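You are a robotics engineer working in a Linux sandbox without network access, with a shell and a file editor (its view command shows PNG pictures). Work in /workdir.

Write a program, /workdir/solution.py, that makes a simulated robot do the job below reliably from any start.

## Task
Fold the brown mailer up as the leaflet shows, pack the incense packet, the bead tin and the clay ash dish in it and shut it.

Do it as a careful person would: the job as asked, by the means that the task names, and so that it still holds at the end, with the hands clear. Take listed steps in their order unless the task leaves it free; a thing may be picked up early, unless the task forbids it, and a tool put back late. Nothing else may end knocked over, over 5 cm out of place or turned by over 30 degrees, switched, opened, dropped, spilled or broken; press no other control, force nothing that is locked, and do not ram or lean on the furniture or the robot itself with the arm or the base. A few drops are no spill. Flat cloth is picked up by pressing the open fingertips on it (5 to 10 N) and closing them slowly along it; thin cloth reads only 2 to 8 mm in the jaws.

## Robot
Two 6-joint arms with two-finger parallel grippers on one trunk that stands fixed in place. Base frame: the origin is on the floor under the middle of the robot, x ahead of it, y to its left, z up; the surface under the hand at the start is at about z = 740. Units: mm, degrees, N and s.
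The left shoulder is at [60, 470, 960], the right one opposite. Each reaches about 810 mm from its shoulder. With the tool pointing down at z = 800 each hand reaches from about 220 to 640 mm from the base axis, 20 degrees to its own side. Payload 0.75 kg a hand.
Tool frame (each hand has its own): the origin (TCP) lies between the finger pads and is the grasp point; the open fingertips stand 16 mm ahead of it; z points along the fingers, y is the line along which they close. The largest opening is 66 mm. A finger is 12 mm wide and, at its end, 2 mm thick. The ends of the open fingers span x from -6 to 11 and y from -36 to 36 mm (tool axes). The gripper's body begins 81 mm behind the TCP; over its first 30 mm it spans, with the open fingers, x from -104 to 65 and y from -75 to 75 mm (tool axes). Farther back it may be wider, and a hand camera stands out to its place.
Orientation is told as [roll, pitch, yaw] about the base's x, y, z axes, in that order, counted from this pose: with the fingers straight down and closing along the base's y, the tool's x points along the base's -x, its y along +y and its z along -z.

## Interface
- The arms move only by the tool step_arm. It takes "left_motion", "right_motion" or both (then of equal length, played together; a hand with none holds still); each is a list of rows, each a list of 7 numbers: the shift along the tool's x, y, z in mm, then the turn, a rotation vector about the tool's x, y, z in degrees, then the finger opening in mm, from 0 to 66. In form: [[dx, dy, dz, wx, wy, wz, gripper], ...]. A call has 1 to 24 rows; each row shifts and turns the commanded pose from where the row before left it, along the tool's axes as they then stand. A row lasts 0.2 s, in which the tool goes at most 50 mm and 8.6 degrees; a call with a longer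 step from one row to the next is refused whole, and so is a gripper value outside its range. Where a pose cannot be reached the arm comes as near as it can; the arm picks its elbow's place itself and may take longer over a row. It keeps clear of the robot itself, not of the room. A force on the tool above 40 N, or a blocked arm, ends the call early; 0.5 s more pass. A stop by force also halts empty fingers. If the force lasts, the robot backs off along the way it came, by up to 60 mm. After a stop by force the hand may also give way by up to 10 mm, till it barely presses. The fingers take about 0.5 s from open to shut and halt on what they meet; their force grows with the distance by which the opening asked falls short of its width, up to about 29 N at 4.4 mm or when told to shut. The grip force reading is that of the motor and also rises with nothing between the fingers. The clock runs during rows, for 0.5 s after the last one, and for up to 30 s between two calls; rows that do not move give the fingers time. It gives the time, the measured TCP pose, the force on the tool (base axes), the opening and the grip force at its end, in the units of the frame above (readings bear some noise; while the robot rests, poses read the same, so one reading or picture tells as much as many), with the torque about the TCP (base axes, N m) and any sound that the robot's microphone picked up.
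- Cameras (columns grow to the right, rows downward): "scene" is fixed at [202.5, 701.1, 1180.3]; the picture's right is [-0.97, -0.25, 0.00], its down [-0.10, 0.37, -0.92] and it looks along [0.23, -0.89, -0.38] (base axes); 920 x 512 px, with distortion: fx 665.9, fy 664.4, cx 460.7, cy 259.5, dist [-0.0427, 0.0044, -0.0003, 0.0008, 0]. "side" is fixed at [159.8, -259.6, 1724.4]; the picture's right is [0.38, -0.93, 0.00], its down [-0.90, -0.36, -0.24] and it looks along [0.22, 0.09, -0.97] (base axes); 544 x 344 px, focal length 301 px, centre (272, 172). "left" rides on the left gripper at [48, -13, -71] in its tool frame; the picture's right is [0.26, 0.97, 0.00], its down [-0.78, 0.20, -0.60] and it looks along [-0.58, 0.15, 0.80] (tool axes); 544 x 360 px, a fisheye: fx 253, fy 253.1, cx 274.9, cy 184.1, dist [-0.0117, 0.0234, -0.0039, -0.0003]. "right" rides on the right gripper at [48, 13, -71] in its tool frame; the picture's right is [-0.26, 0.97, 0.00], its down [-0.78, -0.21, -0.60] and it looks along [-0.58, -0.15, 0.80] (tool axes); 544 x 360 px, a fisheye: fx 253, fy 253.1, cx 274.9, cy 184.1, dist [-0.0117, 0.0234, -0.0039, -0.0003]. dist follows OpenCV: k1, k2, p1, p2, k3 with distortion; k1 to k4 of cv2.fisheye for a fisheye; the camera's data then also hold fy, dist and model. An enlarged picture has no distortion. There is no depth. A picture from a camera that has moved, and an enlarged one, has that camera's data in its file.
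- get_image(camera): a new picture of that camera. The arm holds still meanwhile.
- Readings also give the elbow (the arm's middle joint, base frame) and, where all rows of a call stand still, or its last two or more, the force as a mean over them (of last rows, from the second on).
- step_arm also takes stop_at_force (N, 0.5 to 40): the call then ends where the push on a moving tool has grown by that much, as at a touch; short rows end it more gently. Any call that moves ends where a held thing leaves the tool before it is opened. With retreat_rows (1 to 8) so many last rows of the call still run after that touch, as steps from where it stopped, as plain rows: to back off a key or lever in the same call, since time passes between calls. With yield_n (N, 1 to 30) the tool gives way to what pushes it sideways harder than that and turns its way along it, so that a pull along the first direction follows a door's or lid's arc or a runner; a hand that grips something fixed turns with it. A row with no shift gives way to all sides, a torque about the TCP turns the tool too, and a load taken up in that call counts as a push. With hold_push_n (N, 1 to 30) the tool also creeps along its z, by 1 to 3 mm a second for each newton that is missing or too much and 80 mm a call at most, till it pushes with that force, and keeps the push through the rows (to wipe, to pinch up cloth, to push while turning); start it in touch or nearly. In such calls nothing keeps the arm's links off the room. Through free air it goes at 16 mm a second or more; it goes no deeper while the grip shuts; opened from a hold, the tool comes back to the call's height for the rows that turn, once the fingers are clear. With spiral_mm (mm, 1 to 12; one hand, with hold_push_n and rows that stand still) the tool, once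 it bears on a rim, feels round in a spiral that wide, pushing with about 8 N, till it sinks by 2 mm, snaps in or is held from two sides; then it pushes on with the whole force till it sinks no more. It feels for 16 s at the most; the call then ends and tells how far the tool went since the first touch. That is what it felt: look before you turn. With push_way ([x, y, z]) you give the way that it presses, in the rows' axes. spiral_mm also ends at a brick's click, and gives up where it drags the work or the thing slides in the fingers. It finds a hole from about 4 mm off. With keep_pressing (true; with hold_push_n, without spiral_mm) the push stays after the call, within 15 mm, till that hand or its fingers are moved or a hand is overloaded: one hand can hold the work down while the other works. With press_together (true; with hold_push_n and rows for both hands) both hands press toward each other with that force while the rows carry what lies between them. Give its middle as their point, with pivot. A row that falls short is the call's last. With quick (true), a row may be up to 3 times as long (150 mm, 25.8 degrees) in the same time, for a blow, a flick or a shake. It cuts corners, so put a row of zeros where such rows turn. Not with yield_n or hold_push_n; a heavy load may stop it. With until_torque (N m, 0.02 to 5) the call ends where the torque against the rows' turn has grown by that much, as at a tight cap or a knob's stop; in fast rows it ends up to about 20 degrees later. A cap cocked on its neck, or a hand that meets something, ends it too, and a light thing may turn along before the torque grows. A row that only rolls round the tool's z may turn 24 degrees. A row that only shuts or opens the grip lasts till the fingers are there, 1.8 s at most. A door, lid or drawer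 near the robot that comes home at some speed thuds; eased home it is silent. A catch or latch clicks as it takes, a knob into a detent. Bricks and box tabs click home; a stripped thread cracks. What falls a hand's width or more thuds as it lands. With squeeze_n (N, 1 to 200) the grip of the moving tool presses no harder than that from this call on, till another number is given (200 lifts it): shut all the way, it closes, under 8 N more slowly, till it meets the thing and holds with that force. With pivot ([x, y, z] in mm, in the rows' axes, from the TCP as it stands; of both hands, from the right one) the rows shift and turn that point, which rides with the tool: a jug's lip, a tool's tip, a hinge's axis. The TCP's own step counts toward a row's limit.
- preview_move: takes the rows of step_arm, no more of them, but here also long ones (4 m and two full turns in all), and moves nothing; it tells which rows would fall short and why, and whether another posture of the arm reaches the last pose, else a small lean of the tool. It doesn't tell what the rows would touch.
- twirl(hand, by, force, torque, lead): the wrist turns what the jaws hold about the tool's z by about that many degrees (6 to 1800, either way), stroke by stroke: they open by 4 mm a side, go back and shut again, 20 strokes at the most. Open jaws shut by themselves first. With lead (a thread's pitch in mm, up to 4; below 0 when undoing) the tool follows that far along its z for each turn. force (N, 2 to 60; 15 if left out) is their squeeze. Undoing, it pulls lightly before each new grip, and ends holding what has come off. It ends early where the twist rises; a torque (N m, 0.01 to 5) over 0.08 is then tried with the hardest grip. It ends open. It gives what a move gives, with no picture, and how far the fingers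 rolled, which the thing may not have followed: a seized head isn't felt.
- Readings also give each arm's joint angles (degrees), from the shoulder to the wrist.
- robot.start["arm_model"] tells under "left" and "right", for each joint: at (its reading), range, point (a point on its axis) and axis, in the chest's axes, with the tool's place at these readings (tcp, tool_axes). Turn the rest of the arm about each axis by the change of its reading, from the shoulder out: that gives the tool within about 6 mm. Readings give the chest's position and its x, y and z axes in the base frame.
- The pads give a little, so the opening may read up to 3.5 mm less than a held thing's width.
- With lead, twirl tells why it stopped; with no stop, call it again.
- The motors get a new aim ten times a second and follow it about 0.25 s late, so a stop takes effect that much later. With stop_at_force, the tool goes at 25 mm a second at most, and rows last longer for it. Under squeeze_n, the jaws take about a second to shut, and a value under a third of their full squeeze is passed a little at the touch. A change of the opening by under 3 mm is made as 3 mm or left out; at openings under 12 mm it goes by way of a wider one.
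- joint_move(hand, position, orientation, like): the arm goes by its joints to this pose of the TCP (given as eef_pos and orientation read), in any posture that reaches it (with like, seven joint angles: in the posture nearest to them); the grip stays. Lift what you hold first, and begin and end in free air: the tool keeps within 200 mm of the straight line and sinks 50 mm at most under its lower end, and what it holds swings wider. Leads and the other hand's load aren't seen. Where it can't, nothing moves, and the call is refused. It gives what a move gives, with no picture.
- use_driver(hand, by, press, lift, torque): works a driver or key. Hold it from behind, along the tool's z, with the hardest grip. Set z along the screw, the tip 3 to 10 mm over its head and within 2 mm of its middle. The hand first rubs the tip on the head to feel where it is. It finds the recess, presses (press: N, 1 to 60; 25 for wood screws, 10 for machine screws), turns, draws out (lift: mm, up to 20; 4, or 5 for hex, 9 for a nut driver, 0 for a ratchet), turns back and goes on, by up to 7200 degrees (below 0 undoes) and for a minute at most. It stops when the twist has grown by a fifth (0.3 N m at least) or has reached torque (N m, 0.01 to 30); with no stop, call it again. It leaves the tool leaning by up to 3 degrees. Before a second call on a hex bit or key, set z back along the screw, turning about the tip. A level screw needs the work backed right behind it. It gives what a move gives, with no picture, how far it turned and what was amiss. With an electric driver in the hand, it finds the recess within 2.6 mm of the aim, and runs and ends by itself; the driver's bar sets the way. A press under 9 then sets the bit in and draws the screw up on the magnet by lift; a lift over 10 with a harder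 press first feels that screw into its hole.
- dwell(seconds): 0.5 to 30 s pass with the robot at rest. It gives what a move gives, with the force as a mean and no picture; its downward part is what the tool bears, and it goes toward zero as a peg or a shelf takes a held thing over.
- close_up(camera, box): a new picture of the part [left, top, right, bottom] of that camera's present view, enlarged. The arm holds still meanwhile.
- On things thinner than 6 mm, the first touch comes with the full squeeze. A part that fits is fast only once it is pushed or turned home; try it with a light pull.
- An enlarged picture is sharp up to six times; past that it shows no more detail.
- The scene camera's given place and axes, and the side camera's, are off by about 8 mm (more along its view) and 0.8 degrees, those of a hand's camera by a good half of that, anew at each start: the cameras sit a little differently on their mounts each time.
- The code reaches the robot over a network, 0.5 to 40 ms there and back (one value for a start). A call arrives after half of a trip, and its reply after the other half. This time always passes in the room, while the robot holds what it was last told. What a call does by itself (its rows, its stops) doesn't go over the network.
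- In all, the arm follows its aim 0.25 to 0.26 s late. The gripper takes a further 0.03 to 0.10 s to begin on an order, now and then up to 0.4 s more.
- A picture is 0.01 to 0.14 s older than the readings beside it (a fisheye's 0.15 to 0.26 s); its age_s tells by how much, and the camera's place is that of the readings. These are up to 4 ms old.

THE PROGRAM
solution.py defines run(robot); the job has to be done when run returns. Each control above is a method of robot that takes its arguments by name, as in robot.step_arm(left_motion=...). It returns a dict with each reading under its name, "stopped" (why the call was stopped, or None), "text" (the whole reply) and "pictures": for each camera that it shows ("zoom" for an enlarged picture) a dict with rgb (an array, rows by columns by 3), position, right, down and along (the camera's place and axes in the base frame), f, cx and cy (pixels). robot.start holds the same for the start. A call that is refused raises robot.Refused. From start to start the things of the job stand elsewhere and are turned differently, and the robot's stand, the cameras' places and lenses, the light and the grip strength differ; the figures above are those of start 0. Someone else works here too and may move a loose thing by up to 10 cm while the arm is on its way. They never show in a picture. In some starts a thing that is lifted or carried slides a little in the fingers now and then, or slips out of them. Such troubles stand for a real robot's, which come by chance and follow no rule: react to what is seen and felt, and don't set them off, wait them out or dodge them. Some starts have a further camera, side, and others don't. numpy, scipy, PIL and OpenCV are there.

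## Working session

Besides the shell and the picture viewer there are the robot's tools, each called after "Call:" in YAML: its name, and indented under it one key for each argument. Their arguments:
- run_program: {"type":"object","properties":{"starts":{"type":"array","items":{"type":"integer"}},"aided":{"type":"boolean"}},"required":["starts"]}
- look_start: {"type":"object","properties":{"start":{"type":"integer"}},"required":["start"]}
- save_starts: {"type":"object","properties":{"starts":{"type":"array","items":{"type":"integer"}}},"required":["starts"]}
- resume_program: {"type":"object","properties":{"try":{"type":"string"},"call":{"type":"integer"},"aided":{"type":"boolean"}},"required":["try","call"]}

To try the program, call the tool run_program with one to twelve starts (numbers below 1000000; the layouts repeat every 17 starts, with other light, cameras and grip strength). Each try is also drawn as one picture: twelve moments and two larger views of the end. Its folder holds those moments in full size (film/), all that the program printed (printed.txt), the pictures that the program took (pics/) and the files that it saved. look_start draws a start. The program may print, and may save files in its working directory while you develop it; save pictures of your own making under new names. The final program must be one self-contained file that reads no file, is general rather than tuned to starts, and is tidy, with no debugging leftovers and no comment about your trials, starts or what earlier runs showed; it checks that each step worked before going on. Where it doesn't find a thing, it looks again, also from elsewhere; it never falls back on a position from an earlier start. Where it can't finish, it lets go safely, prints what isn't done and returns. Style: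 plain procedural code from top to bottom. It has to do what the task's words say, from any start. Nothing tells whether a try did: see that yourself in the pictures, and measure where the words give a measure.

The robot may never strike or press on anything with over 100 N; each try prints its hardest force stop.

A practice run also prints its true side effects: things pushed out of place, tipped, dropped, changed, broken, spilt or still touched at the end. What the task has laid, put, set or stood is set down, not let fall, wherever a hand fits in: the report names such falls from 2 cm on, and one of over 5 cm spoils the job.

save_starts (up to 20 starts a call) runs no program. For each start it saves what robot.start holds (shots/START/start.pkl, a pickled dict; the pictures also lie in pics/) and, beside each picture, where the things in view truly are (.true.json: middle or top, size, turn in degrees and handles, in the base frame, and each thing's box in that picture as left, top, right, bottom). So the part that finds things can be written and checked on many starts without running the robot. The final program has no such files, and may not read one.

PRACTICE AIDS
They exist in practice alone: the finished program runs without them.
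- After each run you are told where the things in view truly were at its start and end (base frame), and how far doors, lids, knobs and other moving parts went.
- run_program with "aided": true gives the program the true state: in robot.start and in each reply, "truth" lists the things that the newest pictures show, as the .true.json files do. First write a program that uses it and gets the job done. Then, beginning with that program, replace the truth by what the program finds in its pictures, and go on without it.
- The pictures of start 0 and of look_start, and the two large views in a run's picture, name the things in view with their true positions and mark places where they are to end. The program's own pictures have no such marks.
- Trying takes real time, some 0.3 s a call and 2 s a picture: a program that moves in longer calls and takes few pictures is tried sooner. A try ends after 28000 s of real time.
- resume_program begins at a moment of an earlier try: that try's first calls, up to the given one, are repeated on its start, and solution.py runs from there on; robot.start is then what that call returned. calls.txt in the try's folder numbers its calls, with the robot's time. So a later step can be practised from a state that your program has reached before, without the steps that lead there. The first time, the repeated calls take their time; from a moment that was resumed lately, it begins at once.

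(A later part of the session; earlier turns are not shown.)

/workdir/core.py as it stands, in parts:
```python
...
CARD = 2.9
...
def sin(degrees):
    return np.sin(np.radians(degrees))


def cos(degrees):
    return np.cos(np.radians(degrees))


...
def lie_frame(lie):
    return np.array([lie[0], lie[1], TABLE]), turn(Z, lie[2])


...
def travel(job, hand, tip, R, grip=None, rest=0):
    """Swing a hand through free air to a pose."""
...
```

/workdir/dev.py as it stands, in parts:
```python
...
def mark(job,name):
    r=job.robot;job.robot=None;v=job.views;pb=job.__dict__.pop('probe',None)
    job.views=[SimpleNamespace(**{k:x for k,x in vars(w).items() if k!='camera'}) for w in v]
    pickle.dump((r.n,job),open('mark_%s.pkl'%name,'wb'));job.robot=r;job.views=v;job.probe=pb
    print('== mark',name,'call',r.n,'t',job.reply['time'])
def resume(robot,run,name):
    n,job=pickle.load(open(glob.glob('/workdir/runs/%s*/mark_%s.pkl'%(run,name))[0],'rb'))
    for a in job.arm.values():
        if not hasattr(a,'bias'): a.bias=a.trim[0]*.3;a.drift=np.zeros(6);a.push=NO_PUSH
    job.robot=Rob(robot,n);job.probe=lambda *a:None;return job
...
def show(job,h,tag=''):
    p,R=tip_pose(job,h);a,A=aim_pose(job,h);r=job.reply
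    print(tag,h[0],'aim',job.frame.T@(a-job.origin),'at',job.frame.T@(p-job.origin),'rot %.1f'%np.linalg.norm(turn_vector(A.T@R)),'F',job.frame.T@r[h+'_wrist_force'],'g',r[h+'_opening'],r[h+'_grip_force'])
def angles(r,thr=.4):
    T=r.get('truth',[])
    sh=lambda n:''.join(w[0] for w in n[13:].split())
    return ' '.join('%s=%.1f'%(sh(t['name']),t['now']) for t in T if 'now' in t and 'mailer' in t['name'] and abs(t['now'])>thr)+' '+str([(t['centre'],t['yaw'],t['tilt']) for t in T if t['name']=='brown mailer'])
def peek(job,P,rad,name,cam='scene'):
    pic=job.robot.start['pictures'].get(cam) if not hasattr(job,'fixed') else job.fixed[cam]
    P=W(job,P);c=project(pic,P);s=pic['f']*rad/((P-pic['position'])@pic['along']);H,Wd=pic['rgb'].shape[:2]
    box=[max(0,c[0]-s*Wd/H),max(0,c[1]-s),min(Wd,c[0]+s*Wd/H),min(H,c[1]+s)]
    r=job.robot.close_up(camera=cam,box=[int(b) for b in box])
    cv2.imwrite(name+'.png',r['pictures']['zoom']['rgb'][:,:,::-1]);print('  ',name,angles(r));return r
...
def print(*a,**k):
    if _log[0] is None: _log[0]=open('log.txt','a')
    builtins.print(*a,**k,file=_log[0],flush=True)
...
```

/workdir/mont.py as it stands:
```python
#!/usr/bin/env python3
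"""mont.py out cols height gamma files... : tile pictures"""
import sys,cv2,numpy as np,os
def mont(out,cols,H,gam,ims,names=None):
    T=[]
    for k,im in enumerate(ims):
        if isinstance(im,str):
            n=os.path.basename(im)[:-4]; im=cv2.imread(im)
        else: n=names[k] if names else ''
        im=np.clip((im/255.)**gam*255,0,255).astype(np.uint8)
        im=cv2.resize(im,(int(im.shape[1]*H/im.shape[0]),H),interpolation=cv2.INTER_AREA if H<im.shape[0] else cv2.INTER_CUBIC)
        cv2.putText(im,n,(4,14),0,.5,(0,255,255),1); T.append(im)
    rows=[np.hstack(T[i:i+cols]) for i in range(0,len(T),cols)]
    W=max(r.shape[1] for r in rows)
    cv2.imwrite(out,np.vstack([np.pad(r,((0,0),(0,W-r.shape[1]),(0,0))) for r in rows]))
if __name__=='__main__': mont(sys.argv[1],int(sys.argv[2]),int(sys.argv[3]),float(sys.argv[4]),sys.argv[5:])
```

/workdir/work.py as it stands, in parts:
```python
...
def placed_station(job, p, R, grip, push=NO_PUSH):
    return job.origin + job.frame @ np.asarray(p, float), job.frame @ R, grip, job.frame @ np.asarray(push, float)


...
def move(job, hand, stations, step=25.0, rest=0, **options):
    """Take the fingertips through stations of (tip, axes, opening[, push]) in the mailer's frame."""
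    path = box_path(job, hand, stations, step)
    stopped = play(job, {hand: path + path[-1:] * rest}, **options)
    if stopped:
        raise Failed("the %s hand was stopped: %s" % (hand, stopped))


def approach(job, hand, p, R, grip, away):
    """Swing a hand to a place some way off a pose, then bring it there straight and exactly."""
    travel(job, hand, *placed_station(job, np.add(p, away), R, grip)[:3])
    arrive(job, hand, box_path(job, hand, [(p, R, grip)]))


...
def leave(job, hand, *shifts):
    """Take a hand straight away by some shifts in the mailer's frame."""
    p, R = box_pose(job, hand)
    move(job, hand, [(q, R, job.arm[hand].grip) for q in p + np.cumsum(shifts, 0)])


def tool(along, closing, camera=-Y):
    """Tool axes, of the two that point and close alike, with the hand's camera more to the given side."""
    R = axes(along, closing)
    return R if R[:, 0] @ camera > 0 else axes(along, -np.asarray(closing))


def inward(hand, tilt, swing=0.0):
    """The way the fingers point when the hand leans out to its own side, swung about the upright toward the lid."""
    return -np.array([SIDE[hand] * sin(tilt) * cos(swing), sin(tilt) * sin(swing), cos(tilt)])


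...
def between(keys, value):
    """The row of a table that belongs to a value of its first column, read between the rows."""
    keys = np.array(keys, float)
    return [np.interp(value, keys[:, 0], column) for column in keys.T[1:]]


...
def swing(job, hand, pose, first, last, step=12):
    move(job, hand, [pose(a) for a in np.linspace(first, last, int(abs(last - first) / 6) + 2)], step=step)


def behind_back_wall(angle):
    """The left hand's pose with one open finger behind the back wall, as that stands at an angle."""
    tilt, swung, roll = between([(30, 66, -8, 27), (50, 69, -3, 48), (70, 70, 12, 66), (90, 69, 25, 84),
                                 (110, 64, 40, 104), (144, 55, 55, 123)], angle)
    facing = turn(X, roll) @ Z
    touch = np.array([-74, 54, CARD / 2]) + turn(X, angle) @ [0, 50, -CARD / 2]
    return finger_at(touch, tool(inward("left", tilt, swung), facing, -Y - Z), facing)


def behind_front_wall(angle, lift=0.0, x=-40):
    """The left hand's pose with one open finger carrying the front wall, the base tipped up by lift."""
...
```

Call:
resume_program:
  try: "023_start4"
  call: 63
  aided: true

```text
start 4: the program ran to its end; ended at 143 s after 32 calls; force stops 0; side effects: mailer front is still touched; picture: runs/031_start4/film.png
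truly, at the start (base frame, mm): brown mailer middle [373.0, -67.0, 741.0], turned -77.0 degrees; incense packet middle [321.0, -357.0, 749.0], turned 145.0 degrees; brown mailer inside top [377.0, -66.0, 743.0], turned -77.0 degrees; bead tin middle [567.0, 291.0, 749.0], turned 32.0 degrees; clay ash dish middle [567.0, -237.0, 748.0], turned -143.0 degrees; brown mailer left outer wall middle [345.0, 55.0, 741.0], turned to -0.0 degrees (shut 90.0, open 0.0); brown mailer left wall top middle [337.0, 89.0, 741.0], turned to 0.0 degrees (shut 90.0, open 0.0); brown mailer left inner wall middle [329.0, 122.0, 741.0], turned to 0.0 degrees (shut 90.0, open 0.0); brown mailer left back ear middle [429.0, 63.0, 741.0], turned to 0.0 degrees (shut 90.0, open 0.0); brown mailer left front ear middle [265.0, 25.0, 741.0], turned to -0.0 degrees (shut 90.0, open 0.0); brown mailer right front ear middle [317.0, -197.0, 741.0], turned to -0.0 degrees (shut 90.0, open 0.0); brown mailer right wall top middle [410.0, -222.0, 741.0], turned to 0.0 degrees (shut 90.0, open 0.0); brown mailer right outer wall middle [402.0, -188.0, 741.0], turned to -0.0 degrees (shut 90.0, open 0.0); brown mailer right inner wall middle [418.0, -256.0, 741.0], turned to 0.0 degrees (shut 90.0, open 0.0); brown mailer back wall middle [457.0, -47.0, 741.0], turned to -0.0 degrees (shut 90.0, open 0.0); brown mailer front wall middle [290.0, -86.0, 741.0], turned to 0.0 degrees (shut 90.0, open 0.0)
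truly, at the end (base frame, mm): brown mailer middle [382.0, 20.0, 772.0], turned -89.0 degrees; incense packet middle [321.0, -357.0, 749.0], turned 145.0 degrees; brown mailer inside top [386.0, 20.0, 771.0], turned -89.0 degrees; bead tin middle [567.0, 291.0, 749.0], turned 32.0 degrees; clay ash dish middle [567.0, -237.0, 748.0], turned -143.0 degrees; brown mailer front wall middle [321.0, 18.0, 829.0], turned to 22.9 degrees (shut 90.0, open 0.0); brown mailer left front ear middle [318.0, 132.0, 828.0], turned to -0.0 degrees (shut 90.0, open 0.0); brown mailer right back ear middle [460.0, -92.0, 742.0], turned to 1.4 degrees (shut 90.0, open 0.0); brown mailer right lid wing middle [545.0, -81.0, 742.0], turned to 1.2 degrees (shut 90.0, open 0.0); brown mailer left outer wall middle [379.0, 145.0, 772.0], turned to 0.1 degrees (shut 90.0, open 0.0); brown mailer right outer wall middle [386.0, -105.0, 773.0], turned to 0.9 degrees (shut 90.0, open 0.0); brown mailer right wall top middle [387.0, -140.0, 773.0], turned to 0.3 degrees (shut 90.0, open 0.0); brown mailer left wall top middle [378.0, 180.0, 772.0], turned to 0.1 degrees (shut 90.0, open 0.0); brown mailer right inner wall middle [388.0, -174.0, 774.0], turned to 0.0 degrees (shut 90.0, open 0.0); brown mailer back wall middle [459.0, 22.0, 742.0], turned to 33.7 degrees (shut 90.0, open 0.0); brown mailer right front ear middle [324.0, -95.0, 828.0], turned to 0.0 degrees (shut 90.0, open 0.0)
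truly, parts that move: brown mailer left outer wall turns from 90 (shut) to 0 (open) degrees: -0 at the start, -0 to 0.4 on the way, 0.1 at the end; brown mailer left wall top turns from 90 (shut) to 0 (open) degrees: 0 at the start, 0 to 0.2 on the way, 0.1 at the end; brown mailer left inner wall turns from 90 (shut) to 0 (open) degrees: 0 at the start, 0 to 0 on the way, -0 at the end; brown mailer left back ear turns from 90 (shut) to 0 (open) degrees: 0 at the start, 0 to 0 on the way, 0 at the end; brown mailer left front ear turns from 90 (shut) to 0 (open) degrees: -0 at the start, -0 to -0 on the way, -0 at the end; brown mailer right front ear turns from 90 (shut) to 0 (open) degrees: -0 at the start, -0 to 0.1 on the way, 0 at the end; brown mailer right wall top turns from 90 (shut) to 0 (open) degrees: 0 at the start, 0 to 0.4 on the way, 0.3 at the end; brown mailer right outer wall turns from 90 (shut) to 0 (open) degrees: -0 at the start, -0 to 2.6 on the way, 0.9 at the end
```

```bash
cd /workdir && cat > v.sh <<'E'
#!/bin/bash
# v.sh cols height : log and montage of the newest run's a*.png
cd /workdir; d=$(ls -d runs/* | tail -1); [ -n "$3" ] && d=$(ls -d runs/$3*| tail -1)
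cat $d/log.txt; tail -5 $d/printed.txt
f=$(ls -v $d/a*.png 2>/dev/null); [ -n "$f" ] && python3 mont.py a.png ${1:-3} ${2:-280} 0.8 $f
exit 0
E
chmod +x v.sh; ./v.sh
```

```text
True
   a1 rbe=1.6 fw=20.1 rlw=1.2 bw=8.7 row=2.6 [([373.0, 19.0, 750.0], -88.0, 9)]
== mark pried call 80 t 122.7
   a2 rbe=1.6 fw=19.8 rlw=1.2 [([372.0, 19.0, 742.0], -88.0, 0)]
   a3 rbe=1.6 fw=40.7 rlw=1.2 bw=21.7 row=1.5 [([376.0, 19.0, 762.0], -88.0, 22)]
   a4 rbe=1.6 fw=32.7 rlw=1.2 bw=70.5 row=1.9 [([409.0, 21.0, 793.0], -89.0, 71)]
   a5 rbe=1.6 fw=22.9 rlw=1.2 bw=34.1 row=1.7 [([382.0, 20.0, 772.0], -89.0, 34)]
   a6 fw=22.9 rbe=1.4 rlw=1.2 row=0.9 bw=33.7 [([382.0, 20.0, 772.0], -89.0, 34)]
== mark lifted call 95 t 142.5
```

View /workdir/a.png

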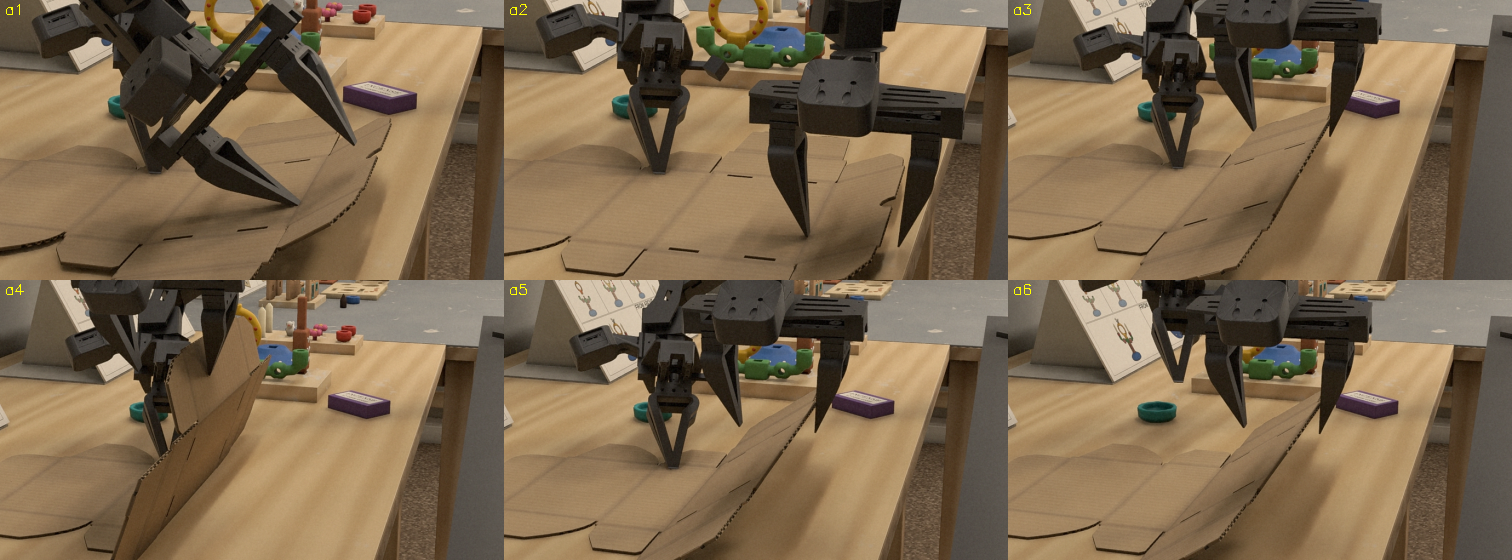

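```bash
cd /workdir && cat > solution.py <<'E'
import sys; sys.path.insert(0,'/workdir')
from dev import *
def run(robot):
    job=resume(robot,'031_start4','lifted')
    leave(job,'left',[-30,-10,60])
    R=tool(inward('right',40),Y,X)
    def down(b): return np.array([147,54-90*cos(b)+33,CARD+3+90*sin(b)]),R,66
    travel(job,'right',*placed_station(job,*down(55))[:3])
    swing(job,'right',down,55,3)
    p=down(0)[0]
    move(job,'right',[(p,R,66),(p,R,66,-24*Z)],step=6)
    peek(job,[0,0,50],130,'a1')
    p,R,g=behind_front_wall(20)
    approach(job,'left',p-8*Y,R,g,50*Z)
    swing(job,'left',behind_front_wall,20,60);peek(job,[0,0,50],110,'a2')
    swing(job,'left',behind_front_wall,60,140);peek(job,[0,0,50],110,'a3');show(job,'left')
    swing(job,'left',behind_front_wall,140,75);leave(job,'left',60*Z);peek(job,[0,0,50],110,'a4')
    mark(job,'front')
    p,R,g=behind_back_wall(28)
    approach(job,'left',p,R,g,-80*R[:,2]);peek(job,[0,50,50],130,'a5')
    swing(job,'left',behind_back_wall,28,55);peek(job,[0,50,50],130,'a6')
    swing(job,'left',behind_back_wall,55,100);peek(job,[0,50,50],130,'a7')
    swing(job,'left',behind_back_wall,100,140);peek(job,[0,50,50],130,'a8');show(job,'left')
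    swing(job,'left',behind_back_wall,140,75);leave(job,'left',[-90,10,20]);peek(job,[0,50,50],130,'a9')
    mark(job,'back')
E
```

```text
(no output)
```

Call:
resume_program:
  try: "031_start4"
  call: 95
  aided: true

```text
start 4: the program ran to its end; ended at 190 s after 32 calls; force stops 0; side effects: mailer right side is still touched; mailer right roll is still touched; picture: runs/032_start4/film.png
truly, at the start (base frame, mm): brown mailer middle [373.0, -67.0, 741.0], turned -77.0 degrees; incense packet middle [321.0, -357.0, 749.0], turned 145.0 degrees; brown mailer inside top [377.0, -66.0, 743.0], turned -77.0 degrees; bead tin middle [567.0, 291.0, 749.0], turned 32.0 degrees; clay ash dish middle [567.0, -237.0, 748.0], turned -143.0 degrees; brown mailer left outer wall middle [345.0, 55.0, 741.0], turned to -0.0 degrees (shut 90.0, open 0.0); brown mailer left wall top middle [337.0, 89.0, 741.0], turned to 0.0 degrees (shut 90.0, open 0.0); brown mailer left inner wall middle [329.0, 122.0, 741.0], turned to 0.0 degrees (shut 90.0, open 0.0); brown mailer left back ear middle [429.0, 63.0, 741.0], turned to 0.0 degrees (shut 90.0, open 0.0); brown mailer left front ear middle [265.0, 25.0, 741.0], turned to -0.0 degrees (shut 90.0, open 0.0); brown mailer right front ear middle [317.0, -197.0, 741.0], turned to -0.0 degrees (shut 90.0, open 0.0); brown mailer right wall top middle [410.0, -222.0, 741.0], turned to 0.0 degrees (shut 90.0, open 0.0); brown mailer right outer wall middle [402.0, -188.0, 741.0], turned to -0.0 degrees (shut 90.0, open 0.0); brown mailer right inner wall middle [418.0, -256.0, 741.0], turned to 0.0 degrees (shut 90.0, open 0.0); brown mailer back wall middle [457.0, -47.0, 741.0], turned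 to -0.0 degrees (shut 90.0, open 0.0); brown mailer front wall middle [290.0, -86.0, 741.0], turned to 0.0 degrees (shut 90.0, open 0.0)
truly, at the end (base frame, mm): brown mailer middle [375.0, 24.0, 742.0], turned -90.0 degrees; incense packet middle [321.0, -357.0, 749.0], turned 145.0 degrees; brown mailer inside top [379.0, 24.0, 743.0], turned -90.0 degrees; bead tin middle [567.0, 291.0, 749.0], turned 32.0 degrees; clay ash dish middle [567.0, -237.0, 748.0], turned -143.0 degrees; brown mailer right wall top middle [375.0, -136.0, 741.0], turned to 1.3 degrees (shut 90.0, open 0.0); brown mailer right outer wall middle [375.0, -101.0, 741.0], turned to -0.1 degrees (shut 90.0, open 0.0); brown mailer right inner wall middle [375.0, -170.0, 742.0], turned to 0.0 degrees (shut 90.0, open 0.0); brown mailer right front ear middle [308.0, -90.0, 769.0], turned to 0.0 degrees (shut 90.0, open 0.0); brown mailer right back ear middle [456.0, -90.0, 754.0], turned to 1.3 degrees (shut 90.0, open 0.0); brown mailer left wall top middle [375.0, 184.0, 742.0], turned to 0.1 degrees (shut 90.0, open 0.0); brown mailer left inner wall middle [375.0, 218.0, 742.0], turned to -0.1 degrees (shut 90.0, open 0.0); brown mailer left back ear middle [457.0, 138.0, 753.0], turned to 0.1 degrees (shut 90.0, open 0.0); brown mailer left outer wall middle [375.0, 149.0, 742.0], turned to -0.0 degrees (shut 90.0, open 0.0); brown mailer left front ear middle [308.0, 138.0, 769.0], turned to -0.0 degrees (shut 90.0, open 0.0); brown mailer left lid wing middle [535.0, 129.0, 786.0], turned to 0.2 degrees (shut 90.0, open 0.0)
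truly, parts that move: brown mailer left outer wall turns from 90 (shut) to 0 (open) degrees: -0 at the start, -0.1 to 0.4 on the way, -0 at the end; brown mailer left wall top turns from 90 (shut) to 0 (open) degrees: 0 at the start, 0 to 0.2 on the way, 0.1 at the end; brown mailer left inner wall turns from 90 (shut) to 0 (open) degrees: 0 at the start, -0.1 to 0 on the way, -0.1 at the end; brown mailer left back ear turns from 90 (shut) to 0 (open) degrees: 0 at the start, 0 to 0.1 on the way, 0.1 at the end; brown mailer left front ear turns from 90 (shut) to 0 (open) degrees: -0 at the start, -0 to -0 on the way, -0 at the end; brown mailer right front ear turns from 90 (shut) to 0 (open) degrees: -0 at the start, -0 to 0.1 on the way, 0 at the end; brown mailer right wall top turns from 90 (shut) to 0 (open) degrees: 0 at the start, 0 to 1.3 on the way, 1.3 at the end; brown mailer right outer wall turns from 90 (shut) to 0 (open) degrees: -0 at the start, -0.1 to 2.6 on the way, -0.1 at the end
```

```bash
cd /workdir && ./v.sh
```

```text
   a1 rwt=1.2 rbe=1.4 rlw=1.2 fw=21.6 bw=28.1 [([373.0, 24.0, 742.0], -90.0, 0)]
   a2 rwt=1.3 fw=38.6 rbe=1.3 bw=28.1 rlw=1.2 [([374.0, 24.0, 741.0], -90.0, 0)]
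   a3 rwt=1.3 fw=129.0 bw=28.1 rbe=1.3 [([375.0, 24.0, 741.0], -90.0, 0)]
 l aim [-40.   14.8  33.4] at [-33.3   9.6  37.4] rot 0.6 F [-3.4 -4.5  4.3] g 66.0 0.0
   a4 rwt=1.3 rbe=1.3 fw=65.5 bw=27.8 rlw=1.2 [([375.0, 24.0, 742.0], -90.0, 0)]
== mark front call 112 t 165.8
   a5 rwt=1.3 bw=23.1 rbe=1.3 [([375.0, 24.0, 742.0], -90.0, 0)]
   a6 rwt=1.3 rbe=1.3 bw=22.6 [([375.0, 24.0, 742.0], -90.0, 0)]
   a7 rwt=1.3 rbe=1.3 bw=22.6 [([375.0, 24.0, 742.0], -90.0, 0)]
   a8 rwt=1.3 rbe=1.3 fw=65.5 [([375.0, 24.0, 742.0], -90.0, 0)]
 l aim [-101.2   -1.9   32.6] at [-99.1  -2.7  32.9] rot 0.3 F [-0.8 -3.3  0.4] g 66.0 0.1
   a9 rwt=1.3 rbe=1.3 [([375.0, 24.0, 742.0], -90.0, 0)]
== mark back call 127 t 189.8
```

View /workdir/a.png

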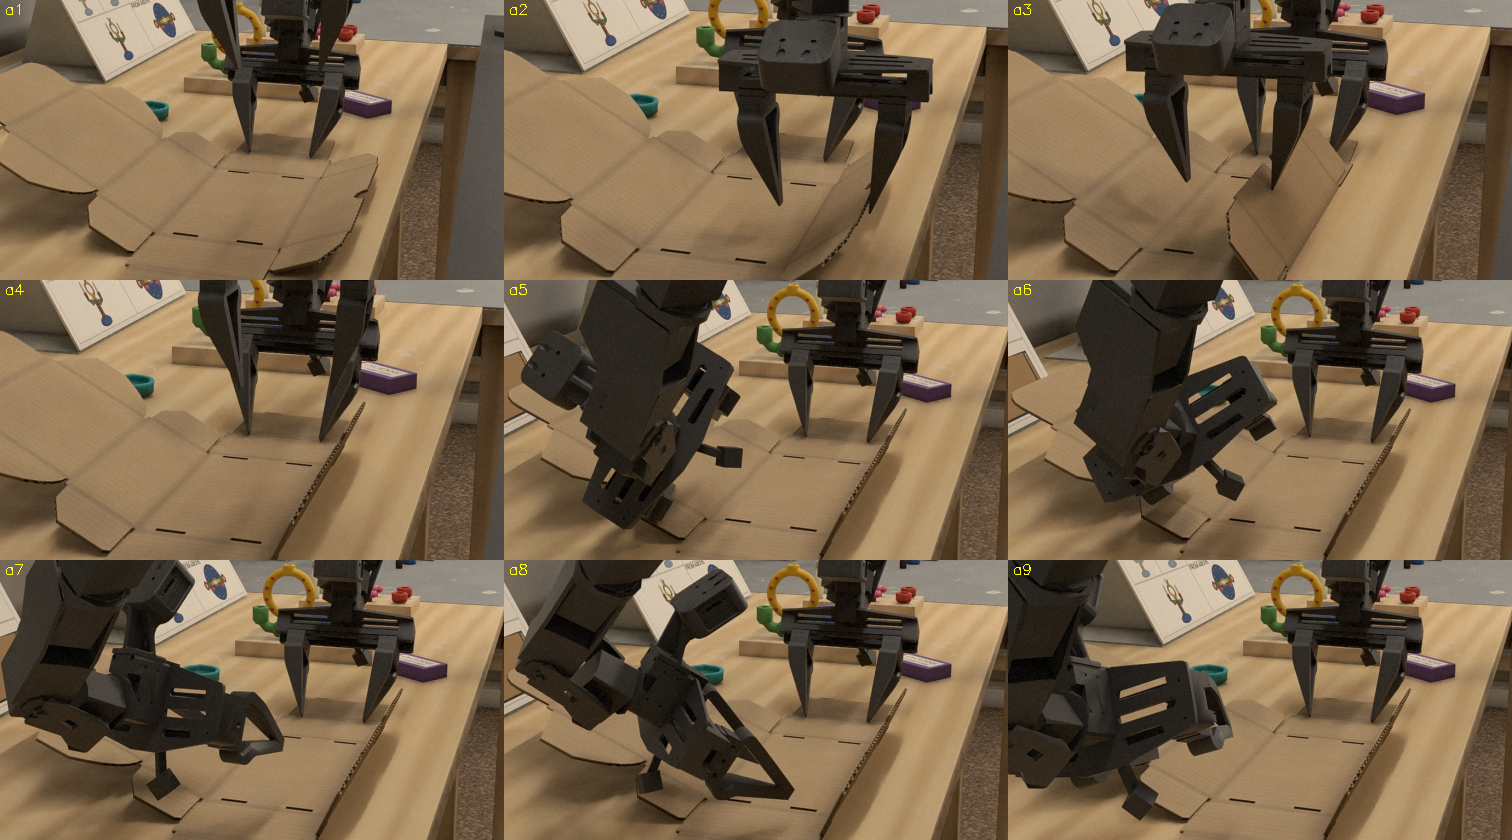

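```bash
cd /workdir && cat > solution.py <<'E'
import sys; sys.path.insert(0,'/workdir')
from dev import *
def run(robot):
    job=resume(robot,'032_start4','front')
    job.origin,job.frame=lie_frame([374,22,-90])
    def T(tag): 
        r=job.robot.close_up(camera='scene',box=[380,250,700,430]);print(tag,r['time'],angles(r))
    p,R,g=behind_front_wall(55)
    approach(job,'left',p-8*Y,R,g,50*Z)
    swing(job,'left',behind_front_wall,55,140);T('140')
    job.robot.dwell(seconds=20);T('140 after 20 s')
    swing(job,'left',behind_front_wall,140,60);T('back')
    job.robot.dwell(seconds=20);T('back after 20 s')
    for a in (140,140,160,175,190):
        swing(job,'left',behind_front_wall,60,a);T(a);show(job,'left')
        if a==190: peek(job,[0,0,30],90,'a1')
        swing(job,'left',behind_front_wall,a,60);T('back')
    job.robot.dwell(seconds=20);T('back after 20 s')
    peek(job,[0,0,30],90,'a2')
E
```

```text
(no output)
```

Call:
resume_program:
  try: "032_start4"
  call: 112
  aided: true

```text
start 4: the program crashed; ended at 174 s after 7 calls; force stops 0; side effects: mailer front is still touched; mailer right side is still touched; mailer right roll is still touched; picture: runs/033_start4/film.png
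truly, at the start (base frame, mm): brown mailer middle [373.0, -67.0, 741.0], turned -77.0 degrees; incense packet middle [321.0, -357.0, 749.0], turned 145.0 degrees; brown mailer inside top [377.0, -66.0, 743.0], turned -77.0 degrees; bead tin middle [567.0, 291.0, 749.0], turned 32.0 degrees; clay ash dish middle [567.0, -237.0, 748.0], turned -143.0 degrees; brown mailer left outer wall middle [345.0, 55.0, 741.0], turned to -0.0 degrees (shut 90.0, open 0.0); brown mailer left wall top middle [337.0, 89.0, 741.0], turned to 0.0 degrees (shut 90.0, open 0.0); brown mailer left inner wall middle [329.0, 122.0, 741.0], turned to 0.0 degrees (shut 90.0, open 0.0); brown mailer left back ear middle [429.0, 63.0, 741.0], turned to 0.0 degrees (shut 90.0, open 0.0); brown mailer left front ear middle [265.0, 25.0, 741.0], turned to -0.0 degrees (shut 90.0, open 0.0); brown mailer right front ear middle [317.0, -197.0, 741.0], turned to -0.0 degrees (shut 90.0, open 0.0); brown mailer right wall top middle [410.0, -222.0, 741.0], turned to 0.0 degrees (shut 90.0, open 0.0); brown mailer right outer wall middle [402.0, -188.0, 741.0], turned to -0.0 degrees (shut 90.0, open 0.0); brown mailer right inner wall middle [418.0, -256.0, 741.0], turned to 0.0 degrees (shut 90.0, open 0.0); brown mailer back wall middle [457.0, -47.0, 741.0], turned to -0.0 degrees (shut 90.0, open 0.0); brown mailer front wall middle [290.0, -86.0, 741.0], turned to 0.0 degrees (shut 90.0, open 0.0)
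truly, at the end (base frame, mm): brown mailer middle [375.0, 24.0, 741.0], turned -90.0 degrees; incense packet middle [321.0, -357.0, 749.0], turned 145.0 degrees; brown mailer inside top [379.0, 24.0, 743.0], turned -90.0 degrees; bead tin middle [567.0, 291.0, 749.0], turned 32.0 degrees; clay ash dish middle [567.0, -237.0, 748.0], turned -143.0 degrees; brown mailer right wall top middle [375.0, -136.0, 741.0], turned to 1.3 degrees (shut 90.0, open 0.0); brown mailer right outer wall middle [375.0, -101.0, 741.0], turned to -0.1 degrees (shut 90.0, open 0.0); brown mailer right inner wall middle [375.0, -170.0, 742.0], turned to 0.0 degrees (shut 90.0, open 0.0); brown mailer right front ear middle [341.0, -90.0, 764.0], turned to 0.0 degrees (shut 90.0, open 0.0); brown mailer front wall middle [342.0, 24.0, 764.0], turned to 133.0 degrees (shut 90.0, open 0.0); brown mailer back wall middle [457.0, 24.0, 756.0], turned to 27.8 degrees (shut 90.0, open 0.0); brown mailer left front ear middle [342.0, 137.0, 764.0], turned to -0.0 degrees (shut 90.0, open 0.0); brown mailer right back ear middle [455.0, -90.0, 756.0], turned to 1.3 degrees (shut 90.0, open 0.0); brown mailer left outer wall middle [375.0, 149.0, 741.0], turned to -0.0 degrees (shut 90.0, open 0.0); brown mailer left back ear middle [456.0, 137.0, 756.0], turned to 0.1 degrees (shut 90.0, open 0.0); brown mailer left wall top middle [375.0, 184.0, 742.0], turned to 0.1 degrees (shut 90.0, open 0.0)
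truly, parts that move: brown mailer left outer wall turns from 90 (shut) to 0 (open) degrees: -0 at the start, -0.1 to 0.1 on the way, -0 at the end; brown mailer left wall top turns from 90 (shut) to 0 (open) degrees: 0 at the start, 0 to 0.1 on the way, 0.1 at the end; brown mailer left inner wall turns from 90 (shut) to 0 (open) degrees: 0 at the start, 0 to 0 on the way, 0 at the end; brown mailer left back ear turns from 90 (shut) to 0 (open) degrees: 0 at the start, 0 to 0.1 on the way, 0.1 at the end; brown mailer left front ear turns from 90 (shut) to 0 (open) degrees: -0 at the start, -0 to -0 on the way, -0 at the end; brown mailer right front ear turns from 90 (shut) to 0 (open) degrees: -0 at the start, -0 to -0 on the way, 0 at the end; brown mailer right wall top turns from 90 (shut) to 0 (open) degrees: 0 at the start, 0 to 1.3 on the way, 1.3 at the end; brown mailer right outer wall turns from 90 (shut) to 0 (open) degrees: -0 at the start, -0.1 to 0.9 on the way, -0.1 at the end
Traceback (most recent call last):
  File "solution.py", line 10, in run
    swing(job,'left',behind_front_wall,55,140);T('140')
                                               ~^^^^^^^
  File "solution.py", line 7, in T
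    r=job.robot.close_up(camera='scene',box=[380,250,700,430]);print(tag,r['time'],angles(r))
                                                                         ~^^^^^^^^
KeyError: 'time'
```

```bash
cd /workdir && ./v.sh 2 350
```

```text
                                               ~^^^^^^^
  File "solution.py", line 7, in T
    r=job.robot.close_up(camera='scene',box=[380,250,700,430]);print(tag,r['time'],angles(r))
                                                                         ~^^^^^^^^
KeyError: 'time'cat: runs/033_start4/log.txt: No such file or directory
```

```bash
cd /workdir && sed -i "s/print(tag,r\['time'\],angles(r))/print(tag,angles(r))/" solution.py
```

```text
(no output)
```

Call:
resume_program:
  try: "032_start4"
  call: 112
  aided: true

```text
start 4: the program crashed; ended at 257 s after 30 calls; force stops 1, the hardest at 47 N; side effects: mailer front is still touched; mailer right side is still touched; mailer right roll is still touched; picture: runs/034_start4/film.png
truly, at the start (base frame, mm): brown mailer middle [373.0, -67.0, 741.0], turned -77.0 degrees; incense packet middle [321.0, -357.0, 749.0], turned 145.0 degrees; brown mailer inside top [377.0, -66.0, 743.0], turned -77.0 degrees; bead tin middle [567.0, 291.0, 749.0], turned 32.0 degrees; clay ash dish middle [567.0, -237.0, 748.0], turned -143.0 degrees; brown mailer left outer wall middle [345.0, 55.0, 741.0], turned to -0.0 degrees (shut 90.0, open 0.0); brown mailer left wall top middle [337.0, 89.0, 741.0], turned to 0.0 degrees (shut 90.0, open 0.0); brown mailer left inner wall middle [329.0, 122.0, 741.0], turned to 0.0 degrees (shut 90.0, open 0.0); brown mailer left back ear middle [429.0, 63.0, 741.0], turned to 0.0 degrees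 (shut 90.0, open 0.0); brown mailer left front ear middle [265.0, 25.0, 741.0], turned to -0.0 degrees (shut 90.0, open 0.0); brown mailer right front ear middle [317.0, -197.0, 741.0], turned to -0.0 degrees (shut 90.0, open 0.0); brown mailer right wall top middle [410.0, -222.0, 741.0], turned to 0.0 degrees (shut 90.0, open 0.0); brown mailer right outer wall middle [402.0, -188.0, 741.0], turned to -0.0 degrees (shut 90.0, open 0.0); brown mailer right inner wall middle [418.0, -256.0, 741.0], turned to 0.0 degrees (shut 90.0, open 0.0); brown mailer back wall middle [457.0, -47.0, 741.0], turned to -0.0 degrees (shut 90.0, open 0.0); brown mailer front wall middle [290.0, -86.0, 741.0], turned to 0.0 degrees (shut 90.0, open 0.0)
truly, at the end (base frame, mm): brown mailer middle [378.0, 23.0, 741.0], turned -91.0 degrees; incense packet middle [321.0, -357.0, 749.0], turned 145.0 degrees; brown mailer inside top [382.0, 23.0, 743.0], turned -91.0 degrees; bead tin middle [567.0, 291.0, 749.0], turned 32.0 degrees; clay ash dish middle [567.0, -237.0, 748.0], turned -143.0 degrees; brown mailer right wall top middle [375.0, -137.0, 742.0], turned to 0.9 degrees (shut 90.0, open 0.0); brown mailer right outer wall middle [376.0, -102.0, 741.0], turned to -0.0 degrees (shut 90.0, open 0.0); brown mailer right inner wall middle [375.0, -171.0, 742.0], turned to -0.0 degrees (shut 90.0, open 0.0); brown mailer right front ear middle [342.0, -88.0, 766.0], turned to -22.8 degrees (shut 90.0, open 0.0); brown mailer front wall middle [350.0, 23.0, 759.0], turned to 146.0 degrees (shut 90.0, open 0.0); brown mailer back wall middle [460.0, 22.0, 756.0], turned to 27.6 degrees (shut 90.0, open 0.0); brown mailer right back ear middle [457.0, -92.0, 756.0], turned to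 1.2 degrees (shut 90.0, open 0.0); brown mailer left front ear middle [345.0, 135.0, 766.0], turned to -22.8 degrees (shut 90.0, open 0.0); brown mailer left outer wall middle [380.0, 148.0, 742.0], turned to 0.6 degrees (shut 90.0, open 0.0); brown mailer left back ear middle [460.0, 135.0, 755.0], turned to 0.1 degrees (shut 90.0, open 0.0); brown mailer left wall top middle [380.0, 183.0, 742.0], turned to 0.0 degrees (shut 90.0, open 0.0)
truly, parts that move: brown mailer left outer wall turns from 90 (shut) to 0 (open) degrees: -0 at the start, -0 to 0.6 on the way, 0.6 at the end; brown mailer left wall top turns from 90 (shut) to 0 (open) degrees: 0 at the start, 0 to 0.1 on the way, 0 at the end; brown mailer left inner wall turns from 90 (shut) to 0 (open) degrees: 0 at the start, 0 to 0 on the way, 0 at the end; brown mailer left back ear turns from 90 (shut) to 0 (open) degrees: 0 at the start, 0 to 0.1 on the way, 0.1 at the end; brown mailer left front ear turns from 90 (shut) to 0 (open) degrees: -0 at the start, -22.8 to -0 on the way, -22.8 at the end; brown mailer right front ear turns from 90 (shut) to 0 (open) degrees: -0 at the start, -22.8 to -0 on the way, -22.8 at the end; brown mailer right wall top turns from 90 (shut) to 0 (open) degrees: 0 at the start, 0 to 1.3 on the way, 0.9 at the end; brown mailer right outer wall turns from 90 (shut) to 0 (open) degrees: -0 at the start, -0.1 to -0 on the way, -0 at the end
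Traceback (most recent call last):
  File "solution.py", line 15, in run
    swing(job,'left',behind_front_wall,60,a);T(a);show(job,'left')
    ~~~~~^^^^^^^^^^^^^^^^^^^^^^^^^^^^^^^^^^^
  File "/workdir/work.py", line 127, in swing
    move(job, hand, [pose(a) for a in np.linspace(first, last, int(abs(last - first) / 6) + 2)], step=step)
    ~~~~^^^^^^^^^^^^^^^^^^^^^^^^^^^^^^^^^^^^^^^^^^^^^^^^^^^^^^^^^^^^^^^^^^^^^^^^^^^^^^^^^^^^^^^^^^^^^^^^^^^
  File "/workdir/work.py", line 18, in move
    raise Failed("the %s hand was stopped: %s" % (hand, stopped))
core.Failed: the left hand was stopped: stopped in row 23 (left hand): the force on the tool passed its limit at 47 N (the readings are from after the stop); the commanded pose is now the measured one
```

```bash
cd /workdir && ./v.sh 2 350
```

```text
140 rwt=1.3 fw=132.2 bw=27.8 rbe=1.3 [([375.0, 24.0, 741.0], -90.0, 0)]
140 after 20 s rwt=1.3 rfe=-0.5 fw=134.6 bw=27.8 rbe=1.3 [([375.0, 24.0, 741.0], -90.0, 0)]
back rwt=1.3 fw=79.9 rfe=-0.5 rbe=1.3 bw=27.8 [([375.0, 24.0, 742.0], -90.0, 0)]
back after 20 s rwt=1.3 fw=79.9 rfe=-0.5 rbe=1.3 bw=27.8 [([375.0, 24.0, 742.0], -90.0, 0)]
140 rwt=1.3 rfe=-0.5 fw=133.7 bw=27.8 rbe=1.3 [([375.0, 24.0, 742.0], -90.0, 0)]
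 l aim [-40.   14.8  33.4] at [-36.5  11.3  36. ] rot 0.3 F [-3.8 -4.   3.1] g 66.0 0.1
back rwt=1.3 fw=79.9 rfe=-0.5 rbe=1.3 bw=27.8 [([375.0, 24.0, 742.0], -90.0, 0)]
140 rwt=1.3 rfe=-0.5 fw=133.8 bw=27.8 rbe=1.2 [([375.0, 24.0, 742.0], -90.0, 0)]
 l aim [-40.   14.8  33.4] at [-36.2  11.2  36. ] rot 0.4 F [-3.7 -3.7  2.6] g 66.0 0.0
back rwt=1.3 fw=79.9 rfe=-0.5 rbe=1.2 bw=27.8 [([375.0, 24.0, 742.0], -90.0, 0)]
160 rwt=1.2 rfe=-8.0 fw=141.6 bw=27.8 rbe=1.2 lfe=-7.2 [([375.0, 24.0, 741.0], -90.0, 0)]
 l aim [-40.   23.6  19.2] at [-35.4  16.5  31. ] rot 1.2 F [-9.5 -8.7 14.5] g 66.0 0.3
back rwt=1.2 fw=82.1 rfe=-1.2 lfe=-1.2 rbe=1.2 bw=27.8 [([375.0, 24.0, 742.0], -90.0, 0)]
175 rwt=1.0 rfe=-13.4 fw=144.7 bw=27.8 rbe=1.2 lfe=-13.0 [([376.0, 24.0, 741.0], -90.0, 0)]
 l aim [-40.   26.7   7.1] at [-34.7  18.5  28.4] rot 1.8 F [-15.9 -13.7  27.2] g 66.0 0.4
back rwt=1.1 fw=84.4 rfe=-6.3 lfe=-6.3 rbe=1.2 bw=27.7 [([376.0, 24.0, 742.0], -90.0, 0)]
   [142] STOP stopped in row 23 (left hand): the force on the tool passed its limit at 47 N (the readings are from after the
    move(job, hand, [pose(a) for a in np.linspace(first, last, int(abs(last - first) / 6) + 2)], step=step)
    ~~~~^^^^^^^^^^^^^^^^^^^^^^^^^^^^^^^^^^^^^^^^^^^^^^^^^^^^^^^^^^^^^^^^^^^^^^^^^^^^^^^^^^^^^^^^^^^^^^^^^^^
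  File "/workdir/work.py", line 18, in move
    raise Failed("the %s hand was stopped: %s" % (hand, stopped))
core.Failed: the left hand was stopped: stopped in row 23 (left hand): the force on the tool passed its limit at 47 N (the readings are from after the stop); the commanded pose is now the measured one
```

```bash
cd /workdir && cat > solution.py <<'E'
import sys; sys.path.insert(0,'/workdir')
from dev import *
def run(robot):
    job=resume(robot,'032_start4','front')
    job.origin,job.frame=lie_frame([374,22,-90])
    def T(tag): 
        r=job.robot.close_up(camera='scene',box=[380,250,700,430]);print(tag,angles(r,1.5)[:-40])
    p,R,g=behind_front_wall(55)
    approach(job,'left',p-8*Y,R,g,50*Z)
    for a,ts in ((100,(30,)),(120,(3,30)),(138,(.5,2,4,8,16,30))):
      for t in ts:
        swing(job,'left',behind_front_wall,60,a)
        job.robot.dwell(seconds=t);T('%d after %.1f s'%(a,t))
        swing(job,'left',behind_front_wall,a,60);T('     back')
E
```

```text
(no output)
```

Call:
resume_program:
  try: "032_start4"
  call: 112
  aided: true

```text
start 4: the program ran to its end; ended at 359 s after 50 calls; force stops 0; side effects: mailer right side is still touched; mailer right roll is still touched; picture: runs/035_start4/film.png
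truly, at the start (base frame, mm): brown mailer middle [373.0, -67.0, 741.0], turned -77.0 degrees; incense packet middle [321.0, -357.0, 749.0], turned 145.0 degrees; brown mailer inside top [377.0, -66.0, 743.0], turned -77.0 degrees; bead tin middle [567.0, 291.0, 749.0], turned 32.0 degrees; clay ash dish middle [567.0, -237.0, 748.0], turned -143.0 degrees; brown mailer left outer wall middle [345.0, 55.0, 741.0], turned to -0.0 degrees (shut 90.0, open 0.0); brown mailer left wall top middle [337.0, 89.0, 741.0], turned to 0.0 degrees (shut 90.0, open 0.0); brown mailer left inner wall middle [329.0, 122.0, 741.0], turned to 0.0 degrees (shut 90.0, open 0.0); brown mailer left back ear middle [429.0, 63.0, 741.0], turned to 0.0 degrees (shut 90.0, open 0.0); brown mailer left front ear middle [265.0, 25.0, 741.0], turned to -0.0 degrees (shut 90.0, open 0.0); brown mailer right front ear middle [317.0, -197.0, 741.0], turned to -0.0 degrees (shut 90.0, open 0.0); brown mailer right wall top middle [410.0, -222.0, 741.0], turned to 0.0 degrees (shut 90.0, open 0.0); brown mailer right outer wall middle [402.0, -188.0, 741.0], turned to -0.0 degrees (shut 90.0, open 0.0); brown mailer right inner wall middle [418.0, -256.0, 741.0], turned to 0.0 degrees (shut 90.0, open 0.0); brown mailer back wall middle [457.0, -47.0, 741.0], turned to -0.0 degrees (shut 90.0, open 0.0); brown mailer front wall middle [290.0, -86.0, 741.0], turned to 0.0 degrees (shut 90.0, open 0.0)
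truly, at the end (base frame, mm): brown mailer middle [377.0, 24.0, 742.0], turned -91.0 degrees; incense packet middle [321.0, -357.0, 749.0], turned 145.0 degrees; brown mailer inside top [381.0, 24.0, 743.0], turned -91.0 degrees; bead tin middle [567.0, 291.0, 749.0], turned 32.0 degrees; clay ash dish middle [567.0, -237.0, 748.0], turned -143.0 degrees; brown mailer right wall top middle [375.0, -136.0, 741.0], turned to 1.2 degrees (shut 90.0, open 0.0); brown mailer right outer wall middle [376.0, -101.0, 741.0], turned to -0.1 degrees (shut 90.0, open 0.0); brown mailer right inner wall middle [375.0, -170.0, 742.0], turned to -0.0 degrees (shut 90.0, open 0.0); brown mailer front wall middle [317.0, 25.0, 772.0], turned to 78.3 degrees (shut 90.0, open 0.0); brown mailer right front ear middle [316.0, -89.0, 771.0], turned to 0.0 degrees (shut 90.0, open 0.0); brown mailer left front ear middle [318.0, 138.0, 771.0], turned to -0.0 degrees (shut 90.0, open 0.0); brown mailer right back ear middle [456.0, -90.0, 756.0], turned to 1.1 degrees (shut 90.0, open 0.0); brown mailer left outer wall middle [378.0, 149.0, 742.0], turned to 0.0 degrees (shut 90.0, open 0.0); brown mailer left wall top middle [378.0, 184.0, 742.0], turned to 0.1 degrees (shut 90.0, open 0.0); brown mailer back wall middle [459.0, 23.0, 756.0], turned to 27.7 degrees (shut 90.0, open 0.0); brown mailer left back ear middle [459.0, 137.0, 756.0], turned to 0.1 degrees (shut 90.0, open 0.0)
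truly, parts that move: brown mailer left outer wall turns from 90 (shut) to 0 (open) degrees: -0 at the start, -0 to -0 on the way, 0 at the end; brown mailer left wall top turns from 90 (shut) to 0 (open) degrees: 0 at the start, 0 to 0.1 on the way, 0.1 at the end; brown mailer left inner wall turns from 90 (shut) to 0 (open) degrees: 0 at the start, 0 to 0 on the way, 0 at the end; brown mailer left back ear turns from 90 (shut) to 0 (open) degrees: 0 at the start, 0 to 0.1 on the way, 0.1 at the end; brown mailer left front ear turns from 90 (shut) to 0 (open) degrees: -0 at the start, -0 to -0 on the way, -0 at the end; brown mailer right front ear turns from 90 (shut) to 0 (open) degrees: -0 at the start, -0 to -0 on the way, 0 at the end; brown mailer right wall top turns from 90 (shut) to 0 (open) degrees: 0 at the start, 0 to 1.3 on the way, 1.2 at the end; brown mailer right outer wall turns from 90 (shut) to 0 (open) degrees: -0 at the start, -0.1 to 0.1 on the way, -0.1 at the end
```

```bash
cd /workdir && ./v.sh 2 350
```

```text
100 after 30.0 s fw=93.9 bw
     back fw=65.5 bw
120 after 3.0 s fw=111.2 bw
     back fw=65.5 bw
120 after 30.0 s fw=113.6 bw
     back fw=65.5 bw
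138 after 0.5 s fw=128.4 bw
     back fw=70.8 bw
138 after 2.0 s fw=129.1 bw
     back fw=74.5 bw
138 after 4.0 s fw=130.1 bw
     back fw=76.6 bw
138 after 8.0 s fw=131.6 bw
     back fw=78.0 bw
138 after 16.0 s fw=131.7 bw
     back fw=78.0 bw
138 after 30.0 s fw=132.1 bw
     back fw=78.3 bw
```

```bash
cd /workdir && python3 - <<'E'
s=open('work.py').read()
s=s.replace("between([(30, 66, -8, 27), (50, 69, -3, 48), (70, 70, 12, 66), (90, 69, 25, 84),","between([(18, 65, 0, 12), (50, 71, 5, 45), (70, 71, 16, 66), (90, 69, 27, 84),")
open('work.py','w').write(s)
E
cat > solution.py <<'E'
import sys; sys.path.insert(0,'/workdir')
from dev import *
def run(robot):
    job=resume(robot,'032_start4','front')
    job.origin,job.frame=lie_frame([374,22,-90])
    p,R,g=behind_back_wall(18)
    approach(job,'left',p-80*X,R,g,60*Z)
    move(job,'left',[(p,R,g)],step=12);peek(job,[0,50,50],130,'a5');show(job,'left')
    swing(job,'left',behind_back_wall,18,45);peek(job,[0,50,50],130,'a6')
    swing(job,'left',behind_back_wall,45,70);peek(job,[0,50,50],130,'a6b')
    swing(job,'left',behind_back_wall,70,100);peek(job,[0,50,50],130,'a7')
    swing(job,'left',behind_back_wall,100,144);job.robot.dwell(seconds=8);peek(job,[0,50,50],130,'a8');show(job,'left')
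    swing(job,'left',behind_back_wall,144,70);leave(job,'left',[-90,10,20]);peek(job,[0,50,50],130,'a9')
    mark(job,'back')
E
```

```text
(no output)
```

Call:
resume_program:
  try: "032_start4"
  call: 112
  aided: true

```text
start 4: the program ran to its end; ended at 202 s after 19 calls; force stops 0; side effects: mailer right side is still touched; mailer right roll is still touched; mailer right inner is still touched; picture: runs/036_start4/film.png
truly, at the start (base frame, mm): brown mailer middle [373.0, -67.0, 741.0], turned -77.0 degrees; incense packet middle [321.0, -357.0, 749.0], turned 145.0 degrees; brown mailer inside top [377.0, -66.0, 743.0], turned -77.0 degrees; bead tin middle [567.0, 291.0, 749.0], turned 32.0 degrees; clay ash dish middle [567.0, -237.0, 748.0], turned -143.0 degrees; brown mailer left outer wall middle [345.0, 55.0, 741.0], turned to -0.0 degrees (shut 90.0, open 0.0); brown mailer left wall top middle [337.0, 89.0, 741.0], turned to 0.0 degrees (shut 90.0, open 0.0); brown mailer left inner wall middle [329.0, 122.0, 741.0], turned to 0.0 degrees (shut 90.0, open 0.0); brown mailer left back ear middle [429.0, 63.0, 741.0], turned to 0.0 degrees (shut 90.0, open 0.0); brown mailer left front ear middle [265.0, 25.0, 741.0], turned to -0.0 degrees (shut 90.0, open 0.0); brown mailer right front ear middle [317.0, -197.0, 741.0], turned to -0.0 degrees (shut 90.0, open 0.0); brown mailer right wall top middle [410.0, -222.0, 741.0], turned to 0.0 degrees (shut 90.0, open 0.0); brown mailer right outer wall middle [402.0, -188.0, 741.0], turned to -0.0 degrees (shut 90.0, open 0.0); brown mailer right inner wall middle [418.0, -256.0, 741.0], turned to 0.0 degrees (shut 90.0, open 0.0); brown mailer back wall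 middle [457.0, -47.0, 741.0], turned to -0.0 degrees (shut 90.0, open 0.0); brown mailer front wall middle [290.0, -86.0, 741.0], turned to 0.0 degrees (shut 90.0, open 0.0)
truly, at the end (base frame, mm): brown mailer middle [347.0, 29.0, 742.0], turned -81.0 degrees; incense packet middle [321.0, -357.0, 749.0], turned 145.0 degrees; brown mailer inside top [351.0, 30.0, 743.0], turned -81.0 degrees; bead tin middle [567.0, 291.0, 749.0], turned 32.0 degrees; clay ash dish middle [567.0, -237.0, 748.0], turned -143.0 degrees; brown mailer right wall top middle [373.0, -129.0, 741.0], turned to 0.6 degrees (shut 90.0, open 0.0); brown mailer right inner wall middle [379.0, -163.0, 742.0], turned to -0.3 degrees (shut 90.0, open 0.0); brown mailer right outer wall middle [368.0, -94.0, 741.0], turned to -0.1 degrees (shut 90.0, open 0.0); brown mailer left lid wing middle [484.0, 158.0, 797.0], turned to 1.3 degrees (shut 90.0, open 0.0); brown mailer right front ear middle [300.0, -94.0, 769.0], turned to 0.0 degrees (shut 90.0, open 0.0); brown mailer left back ear middle [409.0, 154.0, 755.0], turned to -0.9 degrees (shut 90.0, open 0.0); brown mailer right back ear middle [445.0, -70.0, 756.0], turned to 1.3 degrees (shut 90.0, open 0.0); brown mailer left wall top middle [322.0, 187.0, 742.0], turned to 0.6 degrees (shut 90.0, open 0.0); brown mailer left inner wall middle [316.0, 220.0, 743.0], turned to 0.4 degrees (shut 90.0, open 0.0); brown mailer left outer wall middle [327.0, 152.0, 742.0], turned to 0.6 degrees (shut 90.0, open 0.0); brown mailer lid middle [501.0, 54.0, 796.0], turned to 0.3 degrees (shut 90.0, open 0.0)
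truly, parts that move: brown mailer left outer wall turns from 90 (shut) to 0 (open) degrees: -0 at the start, -11.5 to 0.6 on the way, 0.6 at the end; brown mailer left wall top turns from 90 (shut) to 0 (open) degrees: 0 at the start, 0 to 0.6 on the way, 0.6 at the end; brown mailer left inner wall turns from 90 (shut) to 0 (open) degrees: 0 at the start, -0.1 to 0.4 on the way, 0.4 at the end; brown mailer left back ear turns from 90 (shut) to 0 (open) degrees: 0 at the start, -0.9 to 7 on the way, -0.9 at the end; brown mailer left front ear turns from 90 (shut) to 0 (open) degrees: -0 at the start, -0 to -0 on the way, -0 at the end; brown mailer right front ear turns from 90 (shut) to 0 (open) degrees: -0 at the start, -0 to -0 on the way, 0 at the end; brown mailer right wall top turns from 90 (shut) to 0 (open) degrees: 0 at the start, 0 to 6.1 on the way, 0.6 at the end; brown mailer right outer wall turns from 90 (shut) to 0 (open) degrees: -0 at the start, -0.1 to 2.4 on the way, -0.1 at the end
```

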